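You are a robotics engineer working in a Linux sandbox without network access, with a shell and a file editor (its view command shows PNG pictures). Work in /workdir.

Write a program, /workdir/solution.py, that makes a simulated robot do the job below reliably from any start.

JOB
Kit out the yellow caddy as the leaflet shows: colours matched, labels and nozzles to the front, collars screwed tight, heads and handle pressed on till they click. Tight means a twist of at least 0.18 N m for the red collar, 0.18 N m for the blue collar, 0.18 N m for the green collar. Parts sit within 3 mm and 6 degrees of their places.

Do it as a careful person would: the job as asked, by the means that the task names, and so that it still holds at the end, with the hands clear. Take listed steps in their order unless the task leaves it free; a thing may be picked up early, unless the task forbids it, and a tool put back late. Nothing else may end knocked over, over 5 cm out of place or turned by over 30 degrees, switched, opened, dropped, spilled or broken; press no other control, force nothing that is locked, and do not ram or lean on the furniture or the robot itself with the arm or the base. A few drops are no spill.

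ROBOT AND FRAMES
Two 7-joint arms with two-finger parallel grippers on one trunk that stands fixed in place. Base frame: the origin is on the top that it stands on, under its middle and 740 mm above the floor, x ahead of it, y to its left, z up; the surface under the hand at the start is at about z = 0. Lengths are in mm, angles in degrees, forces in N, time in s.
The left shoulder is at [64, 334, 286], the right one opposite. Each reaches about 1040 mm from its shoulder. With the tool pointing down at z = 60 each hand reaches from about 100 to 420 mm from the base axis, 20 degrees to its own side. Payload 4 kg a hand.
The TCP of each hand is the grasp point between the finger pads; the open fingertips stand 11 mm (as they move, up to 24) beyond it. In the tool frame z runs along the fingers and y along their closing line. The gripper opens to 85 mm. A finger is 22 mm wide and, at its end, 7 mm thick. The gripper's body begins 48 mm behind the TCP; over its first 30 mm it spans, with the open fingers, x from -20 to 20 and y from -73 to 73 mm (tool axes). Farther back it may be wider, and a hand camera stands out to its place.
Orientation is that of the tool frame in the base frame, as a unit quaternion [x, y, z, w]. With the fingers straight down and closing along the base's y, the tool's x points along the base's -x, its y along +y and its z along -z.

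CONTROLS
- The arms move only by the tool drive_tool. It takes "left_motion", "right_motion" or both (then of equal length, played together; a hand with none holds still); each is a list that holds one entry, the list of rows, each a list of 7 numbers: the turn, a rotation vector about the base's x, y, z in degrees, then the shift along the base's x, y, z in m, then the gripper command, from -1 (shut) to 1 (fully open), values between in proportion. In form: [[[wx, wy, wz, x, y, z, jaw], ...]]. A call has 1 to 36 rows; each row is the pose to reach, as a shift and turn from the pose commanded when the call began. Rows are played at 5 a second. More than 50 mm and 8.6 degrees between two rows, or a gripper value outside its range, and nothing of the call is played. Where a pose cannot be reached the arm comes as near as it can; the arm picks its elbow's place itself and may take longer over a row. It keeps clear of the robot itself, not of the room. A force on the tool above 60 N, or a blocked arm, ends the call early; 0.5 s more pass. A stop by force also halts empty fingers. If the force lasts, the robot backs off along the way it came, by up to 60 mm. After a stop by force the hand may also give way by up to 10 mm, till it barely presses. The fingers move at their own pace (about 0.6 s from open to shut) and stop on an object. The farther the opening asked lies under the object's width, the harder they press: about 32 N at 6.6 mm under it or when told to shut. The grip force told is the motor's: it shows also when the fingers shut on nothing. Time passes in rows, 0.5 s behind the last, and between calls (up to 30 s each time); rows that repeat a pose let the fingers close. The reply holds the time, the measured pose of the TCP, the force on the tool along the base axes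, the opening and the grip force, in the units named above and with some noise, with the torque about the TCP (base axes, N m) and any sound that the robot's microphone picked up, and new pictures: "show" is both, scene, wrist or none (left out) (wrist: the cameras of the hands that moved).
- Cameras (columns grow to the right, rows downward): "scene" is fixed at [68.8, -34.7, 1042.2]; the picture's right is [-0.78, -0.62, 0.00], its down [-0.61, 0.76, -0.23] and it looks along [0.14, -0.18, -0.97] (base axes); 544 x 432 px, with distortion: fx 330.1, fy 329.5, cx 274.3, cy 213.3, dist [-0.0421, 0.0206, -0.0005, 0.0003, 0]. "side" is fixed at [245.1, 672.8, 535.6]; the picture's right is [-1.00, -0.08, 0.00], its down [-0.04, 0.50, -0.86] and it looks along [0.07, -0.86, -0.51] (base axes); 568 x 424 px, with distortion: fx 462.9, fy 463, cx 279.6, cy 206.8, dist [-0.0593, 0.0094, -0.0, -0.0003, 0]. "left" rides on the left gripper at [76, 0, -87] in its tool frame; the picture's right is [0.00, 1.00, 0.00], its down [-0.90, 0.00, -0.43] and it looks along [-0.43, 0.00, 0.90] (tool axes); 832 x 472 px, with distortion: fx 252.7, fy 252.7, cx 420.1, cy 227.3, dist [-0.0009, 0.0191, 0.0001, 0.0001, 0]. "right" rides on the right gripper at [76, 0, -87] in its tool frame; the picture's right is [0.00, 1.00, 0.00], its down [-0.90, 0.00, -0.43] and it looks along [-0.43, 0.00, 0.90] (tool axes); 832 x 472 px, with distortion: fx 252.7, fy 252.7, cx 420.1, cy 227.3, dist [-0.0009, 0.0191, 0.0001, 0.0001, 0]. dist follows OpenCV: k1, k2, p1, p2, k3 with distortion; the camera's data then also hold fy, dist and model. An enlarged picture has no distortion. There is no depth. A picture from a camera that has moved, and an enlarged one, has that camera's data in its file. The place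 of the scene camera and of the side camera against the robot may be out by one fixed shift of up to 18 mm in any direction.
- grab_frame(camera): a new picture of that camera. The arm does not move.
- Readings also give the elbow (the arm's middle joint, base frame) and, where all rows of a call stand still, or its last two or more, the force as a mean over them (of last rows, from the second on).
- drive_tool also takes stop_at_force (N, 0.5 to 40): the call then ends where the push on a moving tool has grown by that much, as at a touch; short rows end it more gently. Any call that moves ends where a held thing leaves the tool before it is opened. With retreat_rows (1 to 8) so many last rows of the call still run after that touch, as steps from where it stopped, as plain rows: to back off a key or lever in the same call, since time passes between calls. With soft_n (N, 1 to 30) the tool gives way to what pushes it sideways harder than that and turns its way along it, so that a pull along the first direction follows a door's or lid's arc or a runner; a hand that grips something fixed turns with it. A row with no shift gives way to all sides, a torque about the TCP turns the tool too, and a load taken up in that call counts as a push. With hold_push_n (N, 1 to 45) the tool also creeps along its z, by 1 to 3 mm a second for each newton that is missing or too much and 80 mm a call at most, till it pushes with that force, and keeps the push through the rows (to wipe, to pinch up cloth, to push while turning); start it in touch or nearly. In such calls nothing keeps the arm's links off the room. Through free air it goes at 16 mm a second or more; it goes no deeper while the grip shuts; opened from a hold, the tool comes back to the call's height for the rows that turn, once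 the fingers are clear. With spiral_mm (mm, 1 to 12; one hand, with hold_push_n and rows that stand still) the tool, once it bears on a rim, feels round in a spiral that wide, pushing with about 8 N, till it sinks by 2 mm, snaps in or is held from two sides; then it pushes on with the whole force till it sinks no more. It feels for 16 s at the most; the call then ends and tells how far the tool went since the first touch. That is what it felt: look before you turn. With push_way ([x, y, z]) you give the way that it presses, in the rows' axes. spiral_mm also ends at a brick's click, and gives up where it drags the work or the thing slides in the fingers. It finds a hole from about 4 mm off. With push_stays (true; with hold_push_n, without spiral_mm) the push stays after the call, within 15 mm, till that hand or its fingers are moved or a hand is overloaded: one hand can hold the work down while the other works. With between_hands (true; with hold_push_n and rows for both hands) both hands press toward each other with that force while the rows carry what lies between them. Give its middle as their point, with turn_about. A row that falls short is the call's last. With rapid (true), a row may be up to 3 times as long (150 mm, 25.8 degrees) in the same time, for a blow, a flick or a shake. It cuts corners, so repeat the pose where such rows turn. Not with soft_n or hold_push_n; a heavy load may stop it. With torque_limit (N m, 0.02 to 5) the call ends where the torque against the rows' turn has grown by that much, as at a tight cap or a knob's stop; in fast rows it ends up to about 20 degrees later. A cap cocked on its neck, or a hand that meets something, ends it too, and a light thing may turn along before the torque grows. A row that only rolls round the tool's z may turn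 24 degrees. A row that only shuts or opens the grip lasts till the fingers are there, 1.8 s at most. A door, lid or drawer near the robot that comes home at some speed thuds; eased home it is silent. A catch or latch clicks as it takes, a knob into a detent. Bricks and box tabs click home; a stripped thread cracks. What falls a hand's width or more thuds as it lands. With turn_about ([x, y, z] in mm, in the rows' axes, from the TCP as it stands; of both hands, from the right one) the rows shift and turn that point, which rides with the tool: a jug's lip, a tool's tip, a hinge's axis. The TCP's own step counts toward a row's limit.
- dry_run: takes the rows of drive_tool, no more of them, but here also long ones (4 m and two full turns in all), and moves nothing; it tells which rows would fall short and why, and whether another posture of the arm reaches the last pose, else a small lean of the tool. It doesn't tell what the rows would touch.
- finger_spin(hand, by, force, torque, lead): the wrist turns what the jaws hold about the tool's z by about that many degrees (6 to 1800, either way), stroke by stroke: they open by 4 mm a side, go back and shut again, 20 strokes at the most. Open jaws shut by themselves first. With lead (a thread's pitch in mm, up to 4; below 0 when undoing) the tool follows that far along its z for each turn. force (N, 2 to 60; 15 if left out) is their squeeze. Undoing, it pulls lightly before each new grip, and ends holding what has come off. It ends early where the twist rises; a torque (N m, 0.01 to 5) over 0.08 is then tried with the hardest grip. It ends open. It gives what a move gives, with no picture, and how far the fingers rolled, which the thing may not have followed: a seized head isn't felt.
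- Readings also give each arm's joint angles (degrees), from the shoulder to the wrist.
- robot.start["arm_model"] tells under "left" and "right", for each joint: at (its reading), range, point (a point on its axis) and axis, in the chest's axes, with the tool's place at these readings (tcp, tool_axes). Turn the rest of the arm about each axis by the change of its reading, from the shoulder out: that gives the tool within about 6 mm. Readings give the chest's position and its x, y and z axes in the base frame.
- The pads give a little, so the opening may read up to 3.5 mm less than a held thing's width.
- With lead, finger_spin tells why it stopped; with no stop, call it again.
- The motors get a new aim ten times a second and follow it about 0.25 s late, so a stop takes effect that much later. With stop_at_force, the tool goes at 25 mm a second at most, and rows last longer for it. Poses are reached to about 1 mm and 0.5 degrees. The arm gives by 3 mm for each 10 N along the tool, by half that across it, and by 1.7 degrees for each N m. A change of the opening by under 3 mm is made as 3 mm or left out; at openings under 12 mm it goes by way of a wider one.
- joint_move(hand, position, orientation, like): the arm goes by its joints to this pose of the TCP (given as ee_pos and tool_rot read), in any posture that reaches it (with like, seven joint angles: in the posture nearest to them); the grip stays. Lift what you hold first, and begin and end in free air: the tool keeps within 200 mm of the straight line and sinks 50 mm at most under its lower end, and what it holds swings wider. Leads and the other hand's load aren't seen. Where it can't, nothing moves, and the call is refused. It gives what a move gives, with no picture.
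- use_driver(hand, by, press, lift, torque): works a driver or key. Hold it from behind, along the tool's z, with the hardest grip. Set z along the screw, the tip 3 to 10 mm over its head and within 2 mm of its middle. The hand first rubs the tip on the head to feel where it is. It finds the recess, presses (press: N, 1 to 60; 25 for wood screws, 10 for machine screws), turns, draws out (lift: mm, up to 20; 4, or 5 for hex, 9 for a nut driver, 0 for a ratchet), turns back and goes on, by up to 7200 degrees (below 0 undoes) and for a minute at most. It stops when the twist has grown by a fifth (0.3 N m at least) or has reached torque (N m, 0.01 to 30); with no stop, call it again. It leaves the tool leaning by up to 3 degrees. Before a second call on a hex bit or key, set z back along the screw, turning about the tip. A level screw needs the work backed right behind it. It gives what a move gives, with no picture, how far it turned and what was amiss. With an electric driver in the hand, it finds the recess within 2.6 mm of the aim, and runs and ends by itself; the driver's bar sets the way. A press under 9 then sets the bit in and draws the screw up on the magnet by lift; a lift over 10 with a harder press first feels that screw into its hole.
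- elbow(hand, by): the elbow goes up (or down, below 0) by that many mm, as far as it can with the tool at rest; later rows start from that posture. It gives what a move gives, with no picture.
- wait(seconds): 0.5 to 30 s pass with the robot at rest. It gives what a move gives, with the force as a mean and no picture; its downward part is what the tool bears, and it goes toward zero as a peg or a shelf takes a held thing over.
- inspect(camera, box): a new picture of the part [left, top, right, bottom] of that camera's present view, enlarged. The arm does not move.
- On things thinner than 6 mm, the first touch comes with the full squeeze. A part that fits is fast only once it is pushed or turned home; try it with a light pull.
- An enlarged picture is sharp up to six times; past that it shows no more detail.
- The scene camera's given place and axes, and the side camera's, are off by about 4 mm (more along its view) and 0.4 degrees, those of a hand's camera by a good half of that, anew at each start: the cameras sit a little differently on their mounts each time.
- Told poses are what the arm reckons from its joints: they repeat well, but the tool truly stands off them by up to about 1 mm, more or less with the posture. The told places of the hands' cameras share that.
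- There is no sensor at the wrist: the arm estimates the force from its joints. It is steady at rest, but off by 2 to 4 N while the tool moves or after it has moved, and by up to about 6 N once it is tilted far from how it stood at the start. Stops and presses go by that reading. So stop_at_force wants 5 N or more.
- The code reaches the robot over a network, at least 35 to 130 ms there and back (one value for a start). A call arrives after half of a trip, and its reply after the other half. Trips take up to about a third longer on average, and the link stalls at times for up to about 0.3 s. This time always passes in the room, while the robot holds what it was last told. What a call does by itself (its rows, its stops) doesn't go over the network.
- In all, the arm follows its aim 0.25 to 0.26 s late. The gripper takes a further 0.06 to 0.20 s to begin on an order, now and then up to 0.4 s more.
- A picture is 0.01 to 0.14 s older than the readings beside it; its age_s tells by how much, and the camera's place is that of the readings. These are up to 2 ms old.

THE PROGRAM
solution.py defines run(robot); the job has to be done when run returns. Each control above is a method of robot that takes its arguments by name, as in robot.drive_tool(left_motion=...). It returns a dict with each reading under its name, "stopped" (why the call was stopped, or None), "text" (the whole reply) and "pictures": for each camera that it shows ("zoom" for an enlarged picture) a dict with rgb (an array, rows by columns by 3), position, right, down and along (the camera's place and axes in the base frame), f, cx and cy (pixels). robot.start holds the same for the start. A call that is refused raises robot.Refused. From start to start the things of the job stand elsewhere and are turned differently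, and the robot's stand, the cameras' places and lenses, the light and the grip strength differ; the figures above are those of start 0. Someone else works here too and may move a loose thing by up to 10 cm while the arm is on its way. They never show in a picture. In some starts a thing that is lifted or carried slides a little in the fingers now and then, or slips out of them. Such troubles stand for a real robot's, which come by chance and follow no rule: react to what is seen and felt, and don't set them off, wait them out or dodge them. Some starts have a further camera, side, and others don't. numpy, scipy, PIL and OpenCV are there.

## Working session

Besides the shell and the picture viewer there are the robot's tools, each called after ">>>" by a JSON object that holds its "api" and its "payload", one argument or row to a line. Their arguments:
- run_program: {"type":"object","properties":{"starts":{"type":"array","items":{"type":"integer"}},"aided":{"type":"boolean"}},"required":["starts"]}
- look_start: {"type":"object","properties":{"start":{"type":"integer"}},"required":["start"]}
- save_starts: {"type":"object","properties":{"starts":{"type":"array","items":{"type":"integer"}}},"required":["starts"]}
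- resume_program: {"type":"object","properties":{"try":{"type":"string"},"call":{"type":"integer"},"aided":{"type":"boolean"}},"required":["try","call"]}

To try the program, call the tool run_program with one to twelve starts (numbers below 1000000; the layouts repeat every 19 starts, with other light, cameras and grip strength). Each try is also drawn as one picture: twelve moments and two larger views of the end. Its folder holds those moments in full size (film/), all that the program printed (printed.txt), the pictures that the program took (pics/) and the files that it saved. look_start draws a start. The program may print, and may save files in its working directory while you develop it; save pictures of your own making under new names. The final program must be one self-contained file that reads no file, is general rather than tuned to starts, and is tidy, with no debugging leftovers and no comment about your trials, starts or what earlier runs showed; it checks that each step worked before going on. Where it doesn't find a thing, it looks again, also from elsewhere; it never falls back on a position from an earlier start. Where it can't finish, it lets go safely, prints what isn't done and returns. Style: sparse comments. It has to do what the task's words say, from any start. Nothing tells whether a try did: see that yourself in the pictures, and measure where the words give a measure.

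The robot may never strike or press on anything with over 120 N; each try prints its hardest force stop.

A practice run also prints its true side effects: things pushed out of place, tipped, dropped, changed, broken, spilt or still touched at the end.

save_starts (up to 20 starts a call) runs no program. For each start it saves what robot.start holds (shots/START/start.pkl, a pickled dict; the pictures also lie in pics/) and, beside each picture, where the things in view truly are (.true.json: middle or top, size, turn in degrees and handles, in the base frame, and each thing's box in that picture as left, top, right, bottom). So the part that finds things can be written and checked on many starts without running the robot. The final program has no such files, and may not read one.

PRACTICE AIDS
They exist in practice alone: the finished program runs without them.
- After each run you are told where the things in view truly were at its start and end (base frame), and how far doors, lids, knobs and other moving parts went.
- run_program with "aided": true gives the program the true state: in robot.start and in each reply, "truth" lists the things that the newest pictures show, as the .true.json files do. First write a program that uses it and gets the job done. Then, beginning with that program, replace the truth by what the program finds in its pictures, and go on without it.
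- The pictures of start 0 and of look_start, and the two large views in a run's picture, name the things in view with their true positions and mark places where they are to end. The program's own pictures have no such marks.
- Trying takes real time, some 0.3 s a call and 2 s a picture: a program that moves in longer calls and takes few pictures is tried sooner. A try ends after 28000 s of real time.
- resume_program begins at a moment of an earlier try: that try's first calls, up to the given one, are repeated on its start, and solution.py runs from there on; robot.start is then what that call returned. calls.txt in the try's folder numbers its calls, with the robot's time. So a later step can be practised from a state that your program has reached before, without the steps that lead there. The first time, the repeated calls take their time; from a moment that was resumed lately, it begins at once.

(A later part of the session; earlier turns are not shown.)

```bash
cd /workdir && cat src/50_look.py src/45_plan.py
```

```text
# ---------------------------------------------------------------- moving about and looking

BENCH_LOW, BENCH_HIGH = np.array([-40, -680]), np.array([620, 700])


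class Lookout:
    """Moves the hands about and keeps track of where the things are."""

    def __init__(self, robot):
        self.robot = robot
        self.hands = self.left, self.right = Hand(robot, "left"), Hand(robot, "right")
        self.caddy, self.rack = Thing("caddy", CADDY, "yellow"), Thing("parts tray", RACK, "dark")
        self.parts = []
        for name, kind, z in (("bottle", BOTTLE, 0), ("dip tube", TUBE, 140), ("collar", COLLAR, 124), ("head", HEAD, 145.5)):
            self.parts += [Thing(f"{colour} {name}", kind, "white" if kind is TUBE else colour,
                                 seat=shift(k * PITCH, FRONT_ROW, FLOOR + z), base=base)
                           for k, colour, base in zip((-1, 0, 1), COLOURS, self.parts[-3:] or [self.caddy] * 3)]
        for name, kind, colour, k in (("brush", BRUSH, "orange", -1), ("pumice block", PUMICE, "speckled", 1),
                                      ("handle", HANDLE, "dark", 0)):
            self.parts.append(Thing(name, kind, colour, seat=shift(k * PITCH, BACK_ROW, FLOOR), base=self.caddy))
        self.bench = Bench(self.hands, [self.caddy, self.rack, *self.parts])

    def of(self, *kinds):
        return [thing for kind in kinds for thing in self.bench.things if thing.kind is kind]

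    def goal(self, thing):
        return self.caddy.pose @ thing.seat

    def attempt(self, action, *arguments):
        try:
            action(*arguments)
        except (Trouble, self.robot.Refused) as trouble:
            print(f"Setback: {trouble}")
            return False
        return True

    def glide(self, hand, goal):
        """Up, across and down to goal. Tells whether there was a way."""
        cost, poses = self.bench.route(hand, goal)
        if cost < NEVER:
            hand.follow([*line(hand.pose, poses[0], 25), *along(poses, 35), *line(poses[-1], goal, 20)])
        return cost < NEVER

    def cross(self, hand, goal):
        """Goes to goal, if need be by way of the open air in front of the arm."""
        if max(gap(hand.pose, goal)) < 12:
            hand.settle(goal, 1.5)
        elif not self.glide(hand, goal):
            before, after = (pointing_down(380, hand.linkage.shoulder[1] / 2, 480, tipping(pose)[1]) for pose in (hand.pose, goal))
            if self.glide(hand, before) or hand.pose[2, 3] > SKY and not hand.held:
                hand.swing(after)
            if not self.glide(hand, goal):
                hand.snags.append(goal)
                raise Trouble(f"there is no way for the {hand.side} hand")

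    def park(self, hand):
        """Folds an arm up and back, out of the other's way."""
        if not hand.parked:
            self.cross(hand, hand.home)
            for _ in range(3):
                if abs(hand.joints[2]) > 8:
                    self.attempt(hand.swing, hand.home)
            hand.follow(line(hand.pose, hand.perch, 45))

    def travel(self, hand, goal):
        self.park(self.hands[hand is self.left])
        if abs(hand.joints[2]) > 30 and abs(hand.joints[1]) < 15 and hand.pose[2, 3] > SKY - 50 and not hand.held:
            self.attempt(hand.swing, hand.pose)
        if abs(hand.joints[2]) > 100 and not hand.held:
            self.park(hand)
        if hand.parked:
            hand.follow(line(hand.pose, hand.home, 45))
        self.cross(hand, goal)

    def survey(self):
        """Looks over the bench with both hands, finds the things and works out how the cameras sit."""
        views = {hand: hand.panorama() for hand in self.hands}
        for hand, pose in ((self.left, pointing_down(400, 40, 420, 180)), (self.right, pointing_down(340, -280, 400, 90)),
                           (self.right, self.right.home), (self.left, pointing_down(220, 100, 400, -140, -10)),
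                           (self.left, pointing_down(400, 0, 420, 0, -12)), (self.left, self.left.home)):
            hand.follow(line(hand.pose, raised(hand.pose, 350), 35))
            hand.swing(pose)
            views[hand] += hand.panorama()
        both = views[self.left] + views[self.right]
        rest = CADDY, COLLAR, RACK, HEAD, RACK, TUBE, HANDLE, BOTTLE, BRUSH, PUMICE
        for kinds in ((), (CADDY,), rest, rest):
            for thing in self.of(*kinds):
                if tilted(thing, 0.1):
                    self.spot(thing, both)
            level = [thing for thing in self.bench.things if not tilted(thing, 0.1)]
            self.left.mount, self.right.mount = calibrate(list(views.values()), level)
        self.bench.widen()
        for thing in self.of(CADDY, RACK):
            self.find(thing)

    def spot(self, thing, views, near=None, reach=300):
        """Searches pictures for a thing. Tells whether it was found."""
        others = self.bench.others(thing, *(part for part in self.parts if part.aboard and thing is self.caddy))
        guesses = self.bench.holders(thing)
        if thing is self.rack:
            guesses = [upright(*head.pose[:2, 3], 0, heading(head.pose[:, 0])) @ shift(k * RACK_PITCH, 20)
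                       for head in others if head.kind is HEAD for k in (-1, 0, 1)]
            collars = [other.pose[:2, 3] for other in others if other.kind is COLLAR]
            guesses += [upright(*a, 0, heading(b - a)) @ inverse(shift(*place))
                        for a, b in itertools.permutations(collars, 2) for place in HOLDERS[COLLAR][:2]]
        if near is not None and thing.seat is not None:
            guesses += [shift(z=z) @ self.goal(thing) for z in (0, 8, 16)]
        low, high = BENCH_LOW, BENCH_HIGH
        if near is not None:
            low, high = np.maximum(low, near[:2] - reach), np.minimum(high, near[:2] + reach)
        odds = functools.partial(self.bench.odds, thing)
        matches = [best_match(thing, guesses, views, others, odds)]
        further = search(thing, views, others, odds, low, high)
        while matches[-1][0] < (1.15 * SURE if near is None else 1.15 * CLEAR) and (match := next(further, None)):
            matches.append(match)
        score, match = first(matches, 1)[0]
        if score >= SURE:
            self.note(thing, match.pose, views)
        return score >= SURE

    def note(self, thing, pose, views=()):
        if thing.pose is None or max(gap(thing.pose, pose)) > 15:
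            thing.label_votes = np.zeros(4)
        if thing is self.caddy and thing.pose is not None:
            for part in self.parts:
                if part.aboard:
                    part.pose = pose @ inverse(thing.pose) @ part.pose
        thing.pose = pose
        if thing.kind is BOTTLE and not tilted(thing):
            self.read_label(thing, views)
        if thing.seat is not None and self.caddy.pose is not None:
            x, y, z = apply(inverse(self.goal(thing)), pose[:3, 3])
            thing.aboard = np.hypot(x, y) < 7 and -6 < z < 22 and lean(pose[:3, 2]) < 15

    def confirm(self, thing, views, play=SLIDING):
        """Tells whether a thing is about where it was, and notes just where."""
        others = self.bench.others(thing)

        def tried(guess):
            match = fitted(guess, views, others, play, widths=(3, 1.5, 0.8, 0.5))
            return support(match, views, others), match

        score, match = tried(thing)
        if score < CLEAR and not thing.aboard:
            score, match = first([(score + 0.04, match), *map(tried, neighbours(thing)[:-1])], 1)[0]
        seen = score >= (FAINT if max(gap(match.pose, thing.pose)) < 2.5 else SURE)
        if seen:
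            self.note(thing, match.pose, views)
        return seen

    def look(self, point, bearing, radius=None):
        """Pictures of a point from about that side; none where no hand gets there."""
        try:
            hand, pose = self.bench.viewpoint(point, bearing)
        except Trouble:
            return []
        self.travel(hand, pose)
        hand.grip(WIDEST)
        views = [hand.snap(point, radius)] if radius else hand.panorama()
        self.glance(hand, views)
        return views

    def find(self, thing, again=False):
        """Looks for a thing round where it was last seen, then all over the bench."""
        if thing.pose is not None and not again:
            return
        near = thing.last_seen if thing.pose is None else thing.middle
        places = [np.array([x, y, 0]) for y in (0, -300, 300) for x in (170, 380)]
        for place in places if near is None else [near, *sorted(places, key=lambda p: np.linalg.norm(p - near))]:
            views = []
            for bearing in (60, -60, 180):
                views += self.look(place * [1, 1, 0], bearing)
                if len(views) > 3 and self.spot(thing, views, place) and (not thing.kind.grips or self.make_sure(thing, views)):
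                    return
        raise Trouble(f"the {thing.name} is nowhere to be seen")

    def make_sure(self, thing, views):
        """Looks closer at a find. A false one is remembered, and trusted less from then on."""
        place, radius = thing.middle, thing.kind.mesh.radius + 60
        views = views + [view for bearing in (0, 120, -120) for view in self.look(place, bearing, radius)]
        if self.spot(thing, views, place, 140):
            thing.sightings = views
            return True
        thing.mirages.append(place)
        thing.lose(thing.last_seen)
        return False

    def read_label(self, bottle, views):
        """Turns a bottle's pose so that the side most likely to bear the label is -y."""
        sides, others = [bottle.pose @ turn(EZ, yaw) for yaw in (0, 90, 180, 270)], self.bench.others(bottle)
        votes = bottle.label_votes + [sum(label_vote(side, view, others) for view in views) for side in sides]
        bottle.pose, bottle.label_votes = sides[votes.argmax()], np.clip(np.roll(votes, -votes.argmax()), -1.5, 1.5)

    def find_label(self, bottle):
        """Looks at a bottle's sides till it is clear which bears the label."""
        for rank, aside in ((0, 30), (0, -30), (1, 0), (0, 0)):
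            if bottle.kind is not BOTTLE or tilted(bottle) or bottle.label_votes[0] - bottle.label_votes[1:].max() > 0.6:
                return
            side = np.argsort(-bottle.label_votes, kind="stable")[rank]
            views = self.look(bottle.middle, heading(-bottle.pose[:, 1]) + 90 * side + aside, 110)
            if views and not self.confirm(bottle, views):
                bottle.lose()
                raise Trouble(f"the {bottle.name} is no longer where it was")

    def glance(self, hand, views):
        """Checks on the loose things in some pictures. Tells whether one has been moved."""
        moved, wider = False, functools.cache(lambda: views + hand.panorama() if len(views) == 1 else views)
        for thing in self.bench.others(self.rack, hand.held):
            others, hull = self.bench.others(thing), thing.hull
            if thing.aboard or max(view.shows(hull, others).mean() for view in views) < 0.5:
                continue
            if support(fitted(thing, views, others, SLIDING / 4, widths=(2, 1)), views, others) < 0.85 * SURE:
                before = copy.copy(thing)
                if self.spot(thing, wider(), thing.middle, 140) and np.linalg.norm(thing.middle - before.middle) > 8:
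                    moved = True
                else:
                    vars(thing).update(vars(before))
        return moved


# ---------------------------------------------------------------- planning

HOVER, SKY = 70.0, 320.0


def tightness(clearance, margin):
    return 30 * ramp(clearance, margin, 0) ** 2 + (clearance < 1) * (NEVER - 100 * np.minimum(clearance, 1))


@functools.cache
def grasps(kind):
    """The ways to take a part: tool poses in its frame, its widths there, the openings to come with, costs."""
    found = []
    for point, axis, width, depths, cost in kind.grips:
        square = np.eye(4)
        down = -EZ if abs(axis[2]) < 0.5 else EX
        square[:3, :3] = np.c_[np.cross(axis, down), axis, down]
        for rank, depth in enumerate(depths):
            poses = np.array([shift(*point) @ turn(axis, tilt) @ square @ turn(EZ, side) @ shift(z=depth - fingertip(width))
                              for tilt in np.arange(0, 360, 7.5) for side in (0, 180)[:1 if kind.round else 2]])
            for spare, extra in ((16, 0), (8, 25)):
                opening = min(width + spare, WIDEST)
                balls = np.vstack([gripper_balls(width)[24:], *(gripper_balls(opening) - [0, 0, z, 0] for z in (0, 12, 25, 40))])
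                clearance = (distances(apply_each(poses, balls[:, :3]), kind.solids) - balls[:, 3]).min(1)
                found += [(pose, width, opening, cost + extra + 12 * rank + tightness(room, 3.5))
                          for pose, room in zip(poses, clearance) if room >= 1]
    return tuple(map(np.array, zip(*found)))


def likenesses(kind, pose):
    """The poses that put a part in the same place, as far as the job is concerned."""
    if kind.round and lean(pose[:3, 2]) > 2:
        pose = pose @ turn(EZ, heading(pose[2]) + 90)
    count = 1 if kind is BOTTLE else kind.turns
    return np.array([pose @ turn(EZ, 360 * k / count) for k in range(count)])


def leeway(kind):
    """How a part may lie off its seat when it is let go, with costs: a loose fit slides in by itself."""
    loose = [(shift(z=rise + 20) @ turn(EX, tilt) @ shift(z=-20), 60 + 2 * rise) for rise in (3, 12) for tilt in (-3.5, 3.5)]
    return [(np.eye(4), 0), *(loose if kind is PUMICE else ())]


def cheapest_path(costs, jumps):
    """One column for each row of costs, where going from one column to the next costs as in jumps."""
    totals = list(itertools.accumulate(costs, lambda total, row: row + (total + jumps).min(1)))
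    path = [totals.pop().argmin()]
    while totals:
        path.insert(0, (totals.pop() + jumps[path[0]]).argmin())


class Bench:
    """Finds room for the hands among the known things."""

    def __init__(self, hands, things):
        self.hands, self.things, self.caddy = hands, things, things[0]
        self.ground = np.array([hand.linkage.shoulder[:2] + corner for hand in hands for corner in ((-150, -70), (-150, 70))])
        self.sides = np.array([hand.pose[1, 3] + side for hand in hands for side in (-75, 75)])
        self.fence = np.array([[0.0, 0.0, 0.0]])

    def others(self, *things):
        return [thing for thing in self.things if thing.pose is not None and thing not in things]

    def widen(self):
        """The ground among the job's things is known to be free; what lies beyond is kept at a distance."""
        self.ground = np.vstack([self.ground, *(thing.hull[:, :2] for thing in self.others())])
        self.fence = ConvexHull(self.ground).equations

    def beyond(self, points):
        return np.max([a * points[..., 0] + b * points[..., 1] + c for a, b, c in self.fence.tolist()], axis=0)

    def odds(self, thing, pose):
< truncated lines 296-300 >
...       odds = 0.8 ** sum(np.linalg.norm(guess.middle - place) < 25 for place in thing.mirages)
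        homes = np.array([*self.holders(thing), self.caddy.pose @ thing.seat])
        if not tilted(guess, 8) and (np.abs(homes - pose)[:, :3, 3] < [5, 5, 22]).all(1).any():
            return odds
        hull = guess.hull
        gaps = np.array([hull[:, 2], *(other.distances(hull, bool(other.kind.grips)) for other in others)])
        spread = (hull - hull.mean(0))[gaps.min(0) < 9] @ unit(ring(1, 1, 1, 0, 3)).T
        held_up = spread.max(0, initial=-np.inf).min() > -20 and (thing.kind.stands or tilted(guess, 8))
        # The caddy's pockets are hollow.
        gaps[1, hull[:, 2] > FLOOR] = 0
        return odds * (1 if held_up and gaps.min() > -6.5 else 0.6) * (1 - 0.3 * ramp(self.beyond(guess.middle), 10, 90))

    def crowding(self, poses, balls, margin, skip=()):
        """The cost of these balls' nearness to the table, the things and the unknown, at each pose."""
        points, radii = apply_each(poses, balls[:, :3]).astype(np.float32), balls[:, 3].astype(np.float32)
        (x, y, z), reach = np.moveaxis(points, -1, 0).copy(), radii + margin
        cost = tightness((z - radii).min(1), margin)
        for thing in self.others(*skip):
            corners = apply(thing.pose, thing.kind.mesh.corners).astype(np.float32)
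            (left, front, _), (right, back, top) = corners.min(0), corners.max(0)
            near = (z < top + reach) & (x > left - reach) & (x < right + reach) & (y > front - reach) & (y < back + reach)
            if near.any():
                away = np.full_like(z, np.inf)
                away[near] = thing.distances(points[near], tilted(thing, 10))
                cost += tightness((away - radii).min(1), margin)
        beyond = self.beyond(points)
        sunk = (np.minimum(1.6 * beyond, 270) + 1.6 * radii - z) * (beyond > 0)
        return cost + (np.maximum(sunk.max(1), 0) / 8) ** 2

    def awkwardness(self, hand, poses):
        """The cost of the arm's strain and of its nearness to the trunk, the parked arm and the bench's ends."""
        other, joints = self.hands[hand is self.hands[0]], hand.linkage.joints(poses)
        parts = [(np.eye(4), [(0, 0, 0, 135, 68, 68, 68), (-25, 0, 0, 900, 60, 50, 40),
                              *((*each.linkage.shoulder[:2], 0, 335, 48, 48, 48) for each in self.hands)]),
                 (shift(*other.linkage.shoulder) @ turn(EY, -22), [(0, 0, -45, 480, 62, 68, 62), (300, 0, 370, 900, 330, 75, 20)])]
        balls, elbows = gripper_balls(WIDEST)[24:], hand.linkage.elbows(joints)[:, None]
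        points = apply_each(poses, balls[:, :3])
        points = np.hstack([points, elbows + np.array([[0], [0.33], [0.67]]) * (points[:, -1:] - elbows)])
        radii = np.r_[balls[:, 3], 65, 42, 42]
        cost = hand.linkage.strain(joints) + 10 * ramp(np.abs(poses[:, 1, 3] - hand.linkage.shoulder[1]), 450, 700)
        for pose, solids in parts:
            cost += tightness((distances(apply(inverse(pose), points), solids) - radii).min(1), 30)
        for snag in hand.snags:
            cost += 400 * ramp(np.linalg.norm((poses - snag) * [80, 80, 300, 1], axis=(1, 2)), 160, 30)
        sides = np.r_[self.sides, self.ground[:, 1], hand.home[1, 3] + [-60, 60]]
        low, high = (-130, sides.min()), (max(self.ground[:, 0].max(), 420) + 150, sides.max())
        beyond = np.maximum(low - points[..., :2], points[..., :2] - high).max(-1) + radii
        # An upper arm that stands upright or leans back may stray to any side.
        stray = 12 * (8 - joints[:, 1]) - np.abs([low[1], high[1]] - hand.linkage.shoulder[1]).min()
        return cost + (np.maximum(beyond.max(1) - 10, 0) / 2) ** 2 + (np.maximum(stray, 0) / 6) ** 2

    def tool_costs(self, hand, thing, pose, local, openings):
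        """The costs and the tool poses of some grasps of a thing, for each likeness of its pose."""
        tools = likenesses(thing.kind, pose)[:, None] @ local
        tilt = lean(-tools[..., :3, 2])
        cost = (tilt / 8) ** 2 + tilt / 3 + 400 * tools[..., 2, 1] ** 2
        cost += NEVER * ((tilt > 80) | (np.abs(tools[..., 2, 1]) > 0.36))
        lift = shift(z=max(190 - apply(pose, thing.kind.hull)[:, 2].min(), 50))
        for above, back in ((np.eye(4), 0), (lift, 0), (np.eye(4), HOVER)):
            live = cost < NEVER
            if live.any():
                poses = above @ tools[live] @ shift(z=-back)
                cost[live] += self.awkwardness(hand, poses) + np.abs(hand.linkage.joints(poses) - hand.joints)[:, 6] / 90
        for opening in np.unique(openings):
            balls = np.vstack([gripper_balls(opening), gripper_balls(opening - 8)[:24], gripper_balls(opening) - [0, 0, 30, 0],
                               gripper_balls(WIDEST) - [0, 0, HOVER, 0]])
            live = (cost < NEVER) & (openings == opening)
            if live.any():
                cost[live] += self.crowding(tools[live], balls, 7, [thing])
        return cost, tools

    def grasp_costs(self, hand, thing, pose, skew=0):
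        local, _, openings, _ = grasps(thing.kind)
        cost, tools = self.tool_costs(hand, thing, pose, local @ shift(z=10) @ turn(EX, skew) @ shift(z=-10), openings)
        best = cost.argmin(0), np.arange(len(local))
        return cost[best], tools[best]

    def picks(self, hand, thing):
        """The cost and the tool pose of each grasp of a thing where it lies; a little askew if it is cramped."""
        cost, tools = self.grasp_costs(hand, thing, thing.pose)
        for skew in (-6, 6, -11, 11) if cost.min() > 200 else ():
            other, skewed = self.grasp_costs(hand, thing, thing.pose, skew=skew)
            other += 150 + 10 * abs(skew)
            cost, tools = np.minimum(cost, other), np.where((other < cost)[:, None, None], skewed, tools)
        for user, tool in thing.tried:
            unlike = np.abs(tools - tool)[:, :3].max(1)
            cost += (user is hand) * (unlike[:, 3] < 40) * (30 + 60 * (unlike[:, :3].max(1) < 0.15))
        return cost, tools

    def puts(self, hand, thing, goal):
        return np.min([self.grasp_costs(hand, thing, goal @ off)[0] + extra for off, extra in leeway(thing.kind)], axis=0)

    def landing(self, hand, goal):
        """The cost of putting what the hand holds at goal, and the pose against goal that suits best."""
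        options = []
        for off, extra in leeway(hand.held.kind):
            cost, tools = self.tool_costs(hand, hand.held, goal @ off, inverse(hand.hold)[None], np.minimum([hand.width + 8], WIDEST))
            options.append((cost.min() + extra, inverse(goal) @ tools[cost.argmin(), 0] @ hand.hold))
        return min(options, key=lambda option: option[0])

    def carriage(self, thing, goal, hand, number, tool):
        """The cost of the way to goal with a thing in one of its grasps."""
        trial = copy.copy(self)
        trial.hands = [copy.copy(each) for each in self.hands]
        hand, (local, width, _, _) = trial.hands[self.hands.index(hand)], (column[number] for column in grasps(thing.kind))
        hand.held, hand.hold, hand.width, hand.pose = thing, inverse(local), width, shift(z=MOUTH[thing.kind] + 20) @ tool
        hand.joints = hand.linkage.joints(hand.pose[None])[0]
        return trial.route(hand, shift(z=MOUTH[thing.kind] + 33) @ goal @ trial.landing(hand, goal)[1] @ local)[0]

    def transfer(self, thing, goal, direct):
        """The best hand, grasp and tool pose to bring a thing to goal, or to a stop from which it can get there."""
        base = grasps(thing.kind)[3]
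        picks = {hand: self.picks(hand, thing) for hand in self.hands}
        ends = {hand: self.puts(hand, thing, goal) for hand in self.hands}

        def best(puts, extra, stop):
            costs = {hand: base + picks[hand][0] + puts[hand] + extra + 8 * hand.parked for hand in self.hands}
            return [(cost.min(), hand, cost.argmin(), picks[hand][1][cost.argmin()], stop) for hand, cost in costs.items()]

        def carried(plans):
            return [(cost + self.carriage(thing, goal if stop is None else stop, *grasp), *grasp, stop)
                    for cost, *grasp, stop in sorted(plans, key=lambda plan: plan[0])[:4] if cost < NEVER]

        plans = carried(best(ends, 0 if direct else NEVER, None))
        if all(plan[0] > 500 for plan in plans):
            stops = list(self.stops(thing))
            costs = np.array([[self.grasp_costs(hand, thing, stop)[0] for hand in self.hands] for stop in stops])
            onward = np.array(list(ends.values()))
            used = np.array([sum(max(gap(stop, earlier)) < 25 for earlier in (thing.pose, *thing.stops)) for stop in stops])
            for _ in range(3):
                remainders = 200 * used + np.minimum(80 + (base + costs + onward).min((1, 2)), NEVER / 2)
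                onward = np.minimum(onward, (costs + remainders[:, None, None]).min(0))
            plans += carried([plan for stop, cost, remainder in zip(stops, costs, remainders)
                              for plan in best(dict(zip(self.hands, cost)), remainder, stop)])
        cost, *plan = min(plans, key=lambda plan: plan[0], default=[NEVER])
        if cost >= NEVER:
            raise Trouble(f"there is no room to take the {thing.name}")
        return plan

    def holders(self, thing):
        others = self.others(thing)
        poses = [rack.pose @ shift(*place, RACK_TOP) @ thing.kind.rests[0]
                 for rack in others if rack.kind is RACK for place in HOLDERS.get(thing.kind, ())]
        return [pose for pose in poses if all(gap(pose, other.pose)[0] > 15 for other in others)]

    def spots(self, thing, count=5):
        """The freest places on the table."""
        spots = np.array([(x, y, 0.0) for x in range(140, 460, 20) for y in range(-500, 501, 20)])
        room = 25 - self.beyond(spots)
        for other in self.others(thing):
            room = np.minimum(room, other.distances(spots) - 30 * (other.kind is CADDY))
        for base in (np.zeros(3), *(hand.linkage.shoulder for hand in self.hands)):
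            room = np.minimum(room, np.linalg.norm((spots - base)[:, :2], axis=1) - 110)
        for _ in range(count):
            spot = spots[room.argmax()]
            room[np.linalg.norm(spots - spot, axis=1) < 100] = -np.inf
            yield spot

    def stops(self, thing):
        """Poses in which a thing could be set down, on the tray or on the table."""
        yield from self.holders(thing)
        for spot, rest in itertools.product(self.spots(thing), thing.kind.rests[not thing.kind.stands:]):
            for yaw in range(0, 360, 360 if thing.kind.round and abs(rest[2, 2]) > 0.99 else 30):
                pose = upright(*spot, yaw) @ shift(*-apply(rest, thing.kind.mesh.middle)[:2]) @ rest
                if all(other.distances(thing.moved(pose).hull).min() > 12 for other in self.others(thing)):
                    yield pose

    def route(self, hand, goal):
        """The cost and the poses of the best way across from above the hand to above goal."""
        start, balls, part = hand.pose, gripper_balls(hand.width), np.linspace(0, 1, 25)
        if hand.held:
            hull = apply(hand.hold, hand.held.kind.hull)
            balls = np.vstack([balls, np.c_[hull, np.full(len(hull), 3)]])
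        (tip, yaw), (last_tip, last_yaw) = tipping(start), tipping(goal)
        centre = hand.linkage.shoulder[:2] @ [1, 1j]
        a, b = (pose[:2, 3] @ [1, 1j] - centre for pose in (start, goal))
        straight = a + part * (b - a)
        tracks = centre + np.array([straight, straight + 0.3 * abs(b - a) * np.sin(np.pi * part), a * (b / a) ** part])
        rises = np.array([shift(z=z) for z in range(-80, 300, 20)])
        jumps = ((rises[:, None, 2, 3] - rises[:, 2, 3]) / 20) ** 4
        detours, routes = np.maximum(rises[:, 2, 3] / 50, -rises[:, 2, 3] / 4), [(np.inf, None)]
        if self.awkwardness(hand, goal[None])[0] > NEVER + 500:
            return routes[0]
        for twist, track in itertools.product(wrap(last_yaw - yaw) + np.array([0, -360, 360]), tracks):
            poses = np.array([shift(at.real, at.imag, z) @ turn(tip + t * (last_tip - tip)) @ pointing_down(0, 0, 0, yaw + t * twist)
                              for t, at, z in zip(part, track, np.linspace(start[2, 3], goal[2, 3], len(part)))])
            rolls = np.unwrap(np.r_[hand.joints[6], hand.linkage.joints(poses)[:, 6]], period=360)
            if np.abs(rolls).max() <= max(178, abs(rolls[1]) + 2):
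                grid = (rises @ poses[:, None]).reshape(-1, 4, 4)
                lowest = (apply_each(grid, balls[:, :3])[..., 2] - balls[:, 3]).min(1)
                costs = (self.awkwardness(hand, grid) + 3 * self.crowding(grid, balls, 40, [hand.held])
                         + min(abs(b - a) / 20, 8) * ramp(lowest, 180, 0))
                chosen = cheapest_path(costs.reshape(len(part), -1) + detours, jumps) + len(rises) * np.arange(len(part))
                # A tight spot at either end has to be put up with.
                tight = costs[chosen] >= NEVER
                ends = np.logical_and.accumulate(tight) | np.logical_and.accumulate(tight[::-1])[::-1]
                cost = np.linalg.norm(costs[chosen][~ends], 4) + 150 * ends.sum() ** 2
                routes.append((cost + abs(twist) / 20 + np.abs(np.diff(track)).sum() / 100, grid[chosen]))
        return min(routes, key=lambda route: route[0])

    def vantage(self, hand, hover):
        """A pose on the way to hover from which the hand sees more."""
        poses = np.array([raised(hover, 280), hover @ shift(z=-130), raised(hover, 200), hover])
        cost = self.awkwardness(hand, poses) + self.crowding(poses, gripper_balls(WIDEST), 15)
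        return poses[np.argmin(cost + [lean(-hover[:3, 2]), 35, 60, 150])]

    def viewpoint(self, point, bearing):
        """A hand and a pose from which it sees a point from about that side."""
        tries = list(itertools.product(((200, SKY, 0), (140, SKY - 70, 15), (140, SKY, 20)),
                                       (0, -25, 25, -50, 50, -90, 90), (0, -70, 70, -100, 100), (0, -15, 15)))
        poses = np.array([upright(*point[:2], 0, bearing + aside) @ pointing_down(away, 0, height, yaw, tilt) @ shift(-LENS[0, 3])
                          for (away, height, _), aside, yaw, tilt in tries])
        cost = np.array([extra + (aside / 8) ** 2 + abs(tilt) for (_, _, extra), aside, _, tilt in tries])
        cost += self.crowding(poses, gripper_balls(WIDEST), 40)
        costs = np.array([cost + self.awkwardness(hand, poses) + NEVER * bool(hand.held)
                          + np.abs(hand.linkage.joints(poses) - hand.joints)[:, 6] / 15
                          + np.linalg.norm(poses[:, :3, 3] - hand.pose[:3, 3], axis=1) / 40 for hand in self.hands])
        which, best = np.unravel_index(costs.argmin(), costs.shape)
        if costs[which, best] > 400:
            raise Trouble("no hand can look there")
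        return self.hands[which], poses[best]
```

```bash
cd /workdir && cat src/40_hand.py; cat dev/drop.py; cat dev/log.py; cat build.sh
```

```text
# ---------------------------------------------------------------- the hands

class Hand:
    def __init__(self, robot, side):
        self.robot, self.side = robot, side
        chest = shift(*robot.start["chest position"])
        self.linkage = Linkage(robot.start["arm_model"][side], chest)
        self.held = self.hold = None
        self.snags = []
        self.read(robot.start)
        self.jaw = min(self.width, WIDEST)
        self.picture = robot.start["pictures"].get(side) or robot.grab_frame(camera=side)["pictures"][side]
        self.lens = inverse(self.pose) @ camera_pose(self.picture)
        self.mount, self.cast = np.eye(4), colour_cast(self.picture["rgb"])
        self.home = pointing_down(370, self.linkage.shoulder[1], 420, 0, -10)
        self.perch = pointing_down(460, self.linkage.shoulder[1], 865, 0, 90)

    @property
    def parked(self):
        return gap(self.pose, self.perch)[0] < 100

    def read(self, reply):
        self.pose = shift(*reply[f"{self.side}_ee_pos"])
        self.pose[:3, :3] = Rotation.from_quat(reply[f"{self.side}_tool_rot"]).as_matrix()
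        self.width, self.joints, self.elbow = (np.array(reply[f"{self.side}_{name}"]) for name in ("width", "joint angles", "elbow"))
        if self.held and (self.width < 5 or "left the tool" in (reply["stopped"] or "")):
            thing, self.held = self.held, None
            thing.lose(self.pose[:3, 3])
            raise Trouble(f"the {thing.name} slipped out")
        if self.held:
            self.held.pose = self.pose @ self.hold
        return reply

    def play(self, poses, start=None, **options):
        steps = [difference(self.pose if start is None else start, pose) for pose in poses]
        rows = [[*step[3:].tolist(), *(step[:3] / 1000).tolist(), float(2 * self.jaw / WIDEST - 1)] for step in steps]
        return self.read(self.robot.drive_tool(**{f"{self.side}_motion": [rows]}, **options))

    def follow(self, poses):
        """Goes through poses in free air, keeping the elbow up. Where it falls short, it goes some way back."""
        trail, poses = [self.pose], np.array(poses)
        # An elbow that may stick out to the side is checked more often.
        shares = 1 + 2 * (self.sticks_out(self.linkage.elbows(self.linkage.joints(poses))) > -40)
        for part in np.split(poses, 1 + np.nonzero(np.diff(np.cumsum(shares) // 10))[0]):
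            stopped = self.play(part, trail[-1])["stopped"]
            trail += list(part)
            if stopped or max(gap(self.pose, trail[-1])) > 8:
                self.snags.append(self.pose)
                reached = np.argmin([sum(gap(self.pose, pose)) for pose in trail])
                self.play(along([self.pose, *trail[reached::-1][:10]], 25)[:36])
                self.raise_elbow()
                raise Trouble(f"the {self.side} hand fell short" + (f" ({stopped})" if stopped else ""))
            self.raise_elbow()

    def sticks_out(self, elbow):
        return (elbow - self.linkage.shoulder)[..., 1] * np.sign(self.linkage.shoulder[1])

    def raise_elbow(self):
        wanted = self.linkage.joints(self.pose[None])
        elbow = self.linkage.elbows(wanted)[0]
        sag = np.linalg.norm(elbow - self.elbow)
        most = 20 if self.sticks_out(self.elbow) > max(self.sticks_out(elbow), 0) else 55
        # Raised across the point over the shoulder, the elbow would wind the arm up.
        if sag > (most if wanted[0, 1] * np.sign(self.joints[1]) > 5 else 150):
            self.read(self.robot.elbow(hand=self.side, by=float(min(sag, 400))))

    def settle(self, goal, within=0.5):
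        for _ in range(2):
            distance, angle = gap(self.pose, goal)
            if distance < within and angle < 0.6 * within:
                break
            self.play(line(self.pose, goal, 10))

    def feel(self, goal, force, pace=5.0):
        """Goes slowly toward goal. Tells whether it touched something."""
        return bool(self.play(line(self.pose, goal, max(pace, gap(self.pose, goal)[0] / 35)), stop_at_force=force)["stopped"])

    def push(self):
        """Presses down harder and harder, at last with a wiggle, then eases off. Tells whether something clicked."""
        def clicks(force, sway=0.0):
            poses = [shift(sway * np.sin(a), sway * np.sin(2 * a)) @ self.pose for a in np.linspace(0, 2 * np.pi, 9)]
            text = self.play(poses, hold_push_n=force, push_way=[0, 0, -1])["text"]
            return "snap" in text or "click" in text

        clicked = clicks(25) or clicks(35) or clicks(45) or clicks(45, 1.5)
        return clicks(4) or clicked

    def twirl(self, angle, torque):
        """Turns the cap between the open jaws, with the wrist in the middle of its range. Gives why it stopped."""
        roll = -self.joints[6] * self.linkage.axes[6] @ self.linkage.tool[:3, 2] - np.copysign(65, angle)
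        self.follow([self.pose @ turn(EZ, part) for part in np.linspace(0, roll, int(abs(roll) / 8) + 2)[1:]])
        reply = self.read(self.robot.finger_spin(hand=self.side, by=angle, force=20, torque=torque, lead=np.copysign(4, angle)))
        self.jaw = self.width
        return reply["stopped"] or ""

    def swing(self, goal):
        self.read(self.robot.joint_move(
            hand=self.side, position=goal[:3, 3].tolist(), like=self.linkage.joints(goal[None])[0].tolist(),
            orientation=Rotation.from_matrix(goal[:3, :3]).as_quat().tolist()))

    def grip(self, width):
        self.jaw = min(width, WIDEST)
        if abs(self.jaw - self.width) > 2:
            self.play([self.pose])

    def enlarge(self, left, top, width):
        height, full = self.picture["rgb"].shape[:2]
        size = np.round(np.array([full, height]) * np.clip(width / full, 1 / 6, 1))
        corner = np.clip(np.round([left, top]), 0, [full, height] - size)
        box = np.r_[corner, corner + size].astype(int).tolist()
        picture = self.robot.inspect(camera=self.side, box=box)["pictures"]["zoom"]
        return View(picture, camera_pose(picture) @ inverse(self.lens), self.width, self.mount, self.cast)

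    def snap(self, point, radius):
        """A picture of what lies within radius of a point."""
        x, y, z = apply(inverse(self.pose @ self.lens), point)
        scale = self.picture["f"] / max(z, 50)
        return self.enlarge(self.picture["cx"] + scale * (x - 1.76 * radius), self.picture["cy"] + scale * (y - radius),
                            scale * 3.52 * radius)

    def panorama(self):
        full = self.picture["rgb"].shape[1]
        return [self.enlarge(left * full, top * full, 0.53 * full) for left, top in ((0, 0), (0.47, 0), (0.235, 0.24))]


# ---- deliberate drops
import os
RNG = np.random.default_rng(int(os.getcwd().split('start')[-1]) if 'start' in os.getcwd() else os.getpid()); DROPPED = set(); ARMED = [None]
CHANCE = {BOTTLE: .34, TUBE: .34, COLLAR: .34, HEAD: .34, BRUSH: .6, PUMICE: .6, HANDLE: .7}
_glide, _play, _step = Job.glide, Hand.play, Job.step
def glide(s, hand, goal):
    t = hand.held
    if t and t not in DROPPED:
        DROPPED.add(t)
        if RNG.random() < CHANCE[t.kind]:
            ARMED[0] = (hand.pose, RNG.uniform(0.02, 0.95) * np.linalg.norm((goal - hand.pose)[:2, 3]))
    try: return _glide(s, hand, goal)
    finally: ARMED[0] = None
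def play(s, poses, start=None, **o):
    if ARMED[0] and s.held:
        far = [k for k, p in enumerate(poses) if np.linalg.norm((p - ARMED[0][0])[:2, 3]) > ARMED[0][1]]
        if far:
            ARMED[0] = None; k = far[0]; t = s.held; s.held = None
            rows = [[*d[3:].tolist(), *(d[:3] / 1000).tolist(), -1.0 if i < k else float(min(2 * (s.width + 8) / WIDEST - 1, 1))]
                    for i, p in enumerate(poses[:k + 3]) for d in [difference(s.pose if start is None else start, p)]]
            s.read(s.robot.drive_tool(**{f"{s.side}_motion": [rows]})); s.grip(0); t.lose(s.pose[:3, 3])
            raise Trouble(f"DROP {t.name} at {POSE(s.pose)}")
    return _play(s, poses, start, **o)
FAILED = set()
def step(s, things):
    for t in things:
        if t.base in FAILED: FAILED.add(t)
    _step(s, [t for t in things if t not in FAILED])
    for t in things:
        if not t.done and t not in FAILED: FAILED.add(t); print('FAILED', t.name)
        t.done = True
    return not FAILED
Job.glide, Hand.play, Job.step = glide, play, step


# ---- development only
import pickle, time, traceback, builtins
np.set_printoptions(precision=1, suppress=True, linewidth=200)
class Tap:
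    def __init__(s, robot, save=True):
        s.r, s.start, s.Refused, s.truth, s.clock, s.n = robot, robot.start, robot.Refused, [], 0, 0
        s.f = open('replies.pkl', 'wb') if save else None
        s.put('start', {}, robot.start)
    def put(s, name, kw, r):
        if s.f:
            if isinstance(r, dict):
                r = {**r, 'pictures': {k: {**p, 'rgb': cv2.imencode('.png', np.ascontiguousarray(p['rgb']))[1]} for k, p in r['pictures'].items()}}
            pickle.dump((name, kw, r), s.f); s.f.flush()
    def __getattr__(s, name):
        def f(**kw):
            s.n += 1
            try: r = getattr(s.r, name)(**kw)
            except s.Refused as e:
                s.put(name, kw, str(e)); LOG('REFUSED', name, str(e)[:300]); raise
            s.put(name, kw, r); s.truth = r.get('truth') or s.truth; s.clock = r.get('clock', s.clock)
            opts = {k: v for k, v in kw.items() if k in ('stop_at_force', 'hold_push_n', 'spiral_mm', 'by', 'torque_limit')}
            if name == 'elbow': LOG('elbow', kw, r[kw['hand'] + '_joint angles'][2], r['stopped'])
            elif opts or 'out of reach' in r['text'] or 'leant' in r['text'] or r['stopped'] or 'heard' in r['text']:
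                h = kw.get('hand') or ('left' if 'left_motion' in kw else 'right')
                extra = [l[:260].replace('the force on the tool changed by as much as was asked; the commanded pose now lies on the row\'s line, as far along as the tool got', 'FORCE')
                         for l in r['text'].split('\n') if not l.startswith(("left_", "right_", "chest", "clock", "hardest", "stops so")) and "joints allow" not in l]
                LOG('.', name, opts, h, r.get(h + '_ee_pos'), 'F', r.get(h + '_force'), 'w', r.get(h + '_width'), extra)
            return r
        return f
LOGF = None; TAP = None; DEPTH = [0]
def LOG(*a):
    builtins.print('%4d %5.0f' % (TAP.n, TAP.clock), ' ' * DEPTH[0], *a, file=LOGF, flush=True)
def print(*a):
    LOG('!!', *a); builtins.print('%d:' % TAP.n, *(str(x)[:150] for x in a))
WORD = {CADDY: 'cleaning caddy', BOTTLE: 'sprayer bottle', TUBE: 'dip tube', COLLAR: ' collar', HEAD: 'trigger head', BRUSH: 'scrubbing', PUMICE: 'pumice', HANDLE: 'caddy handle'}
def ERR(t):
    if t.pose is None: return 'lost'
    c = t.middle
    T = [x for x in TAP.truth if WORD.get(t.kind, '?') in x['name'] and (t.colour not in COLOURS or x['name'].startswith(t.colour))]
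    out = 'at %s yaw %.0f lean %.1f' % (c, heading(t.pose[:, 0]), lean(t.pose[:3, 2]))
    if not T: return out
    x = min(T, key=lambda x: np.linalg.norm(c - x['centre']))
    return out + ' ERR %s %.1f (tilt %s)' % (c - x['centre'], wrap(heading(t.pose[:, 0]) - x['yaw'], 360 / (1 if t.kind is BOTTLE else t.kind.turns)) * (not t.kind.round), x['tilt'])
def POSE(p): return '(%.0f %.0f %.0f|%.0f %.0f)' % (*p[:3, 3], heading(p[:, 0]), lean(-p[:3, 2]))
LAST = [0]
_support = support
def support(*a, **k):
    LAST.append(_support(*a, **k)); return LAST[-1]
JOB = []; STATES = [None]
_init, _enlarge = Job.__init__, Hand.enlarge
def _i(s, r): JOB[:] = [s]; _init(s, r)
def _e(s, *a): v = _enlarge(s, *a); v.n = TAP.n; return v
Job.__init__, Hand.enlarge = _i, _e
def CODE(a):
    return [CODE(x) for x in a] if isinstance(a, (list, tuple)) else {'T': a.name} if isinstance(a, Thing) else {'H': a.side} if isinstance(a, Hand) else {'V': a.n} if isinstance(a, View) else a
def STATE(name, a):
    j = JOB[0]
    pickle.dump(dict(n=TAP.n, name=name, args=CODE(a), ground=j.bench.ground[ConvexHull(j.bench.ground).vertices] if len(j.bench.ground) > 4 else j.bench.ground, origin=getattr(j, 'origin', None), first_hold=getattr(j, 'first_hold', None),
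        things={t.name: {k: CODE(v) for k, v in vars(t).items() if k not in ('name', 'kind', 'colour', 'seat', 'base')} for t in j.bench.things},
        hands={h.side: {k: CODE(v) for k, v in vars(h).items() if k not in ('robot', 'linkage', 'picture')} for h in j.hands}), STATES[0]); STATES[0].flush()
def trace(cls, name, say):
    old = getattr(cls, name)
    def new(self, *a, **k):
        n = len(LAST); t0 = time.process_time(); h = a[0].hold if name == 'check_hold' else None
        if name == 'route' and self is not JOB[0].bench: return old(self, *a, **k)
        STATE(name, a); DEPTH[0] += 1
        try: r = old(self, *a, **k)
        finally: DEPTH[0] -= 1
        dt = time.process_time() - t0
        LOG(name, say(self, r, *a), *(['sup %.2f' % max(LAST[n:])] if LAST[n:] and name not in ('take', 'install', 'survey') else []),
            *([difference(np.eye(4), shift(z=-10) @ a[0].hold @ inverse(h) @ shift(z=10))] if h is not None else []), *(['cpu %.0f' % dt] if dt > 3 else []))
        return r
    setattr(cls, name, new)
for n in ('spot', 'confirm', 'inspect'): trace(Job, n, lambda s, r, t, *a: f'{t.name} {r} {ERR(t)}')
trace(Job, 'check_hold', lambda s, r, h, *a: f'{h.held.name} {ERR(h.held)}')
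trace(Job, 'glance', lambda s, r, *a: r)
trace(Job, 'survey', lambda s, r: ' '.join(str(difference(np.eye(4), h.mount).round(2).tolist()) for h in s.hands) + str([t.label_votes.round(1).tolist() for t in s.of(BOTTLE)]))
trace(Job, 'take', lambda s, r, t, *a: f'{t.name} w {r[0].width} q {r[0].joints}' if r[0] else 'in order')
trace(Job, 'install', lambda s, r, t: f'======== {t.name} done={t.done}')
trace(Bench, 'transfer', lambda s, r, t, *a: f'{t.name} {r[0].side} {POSE(r[2])} w {grasps(t.kind)[1][r[1]]}/{grasps(t.kind)[2][r[1]]} c {grasps(t.kind)[3][r[1]]:.0f}' + (' stop ' + POSE(r[3]) if r[3] is not None else ''))
trace(Bench, 'route', lambda s, r, h, g: f'{h.side} {POSE(g)} cost {r[0]:.0f} z {r[1][[0,-1],2,3] if r[1] is not None else 0} q3 {h.joints[2]:.0f}')
trace(Hand, 'swing', lambda s, r, g: f'{s.side} {POSE(g)}')
_run = run
def run(robot, save=True, out='log.txt'):
    global LOGF, TAP
    STATES[0] = open(out.replace('.txt', '.pkl'), 'wb'); LOGF = open(out, 'w'); TAP = Tap(robot, save)
    try: _run(TAP)
    except Exception:
        LOG(traceback.format_exc()); print('CRASH', traceback.format_exc()[-140:])
    LOG('end cpu', time.process_time())
#!/bin/sh
# build.sh [dev]
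cd /workdir; cat src/*.py > solution.py
[ -n "$1" ] && cat dev/log.py >> solution.py
[ -n "$2" ] && cat $2 >> solution.py
python3 -c "exec(open('solution.py').read())" && wc -l solution.py
```

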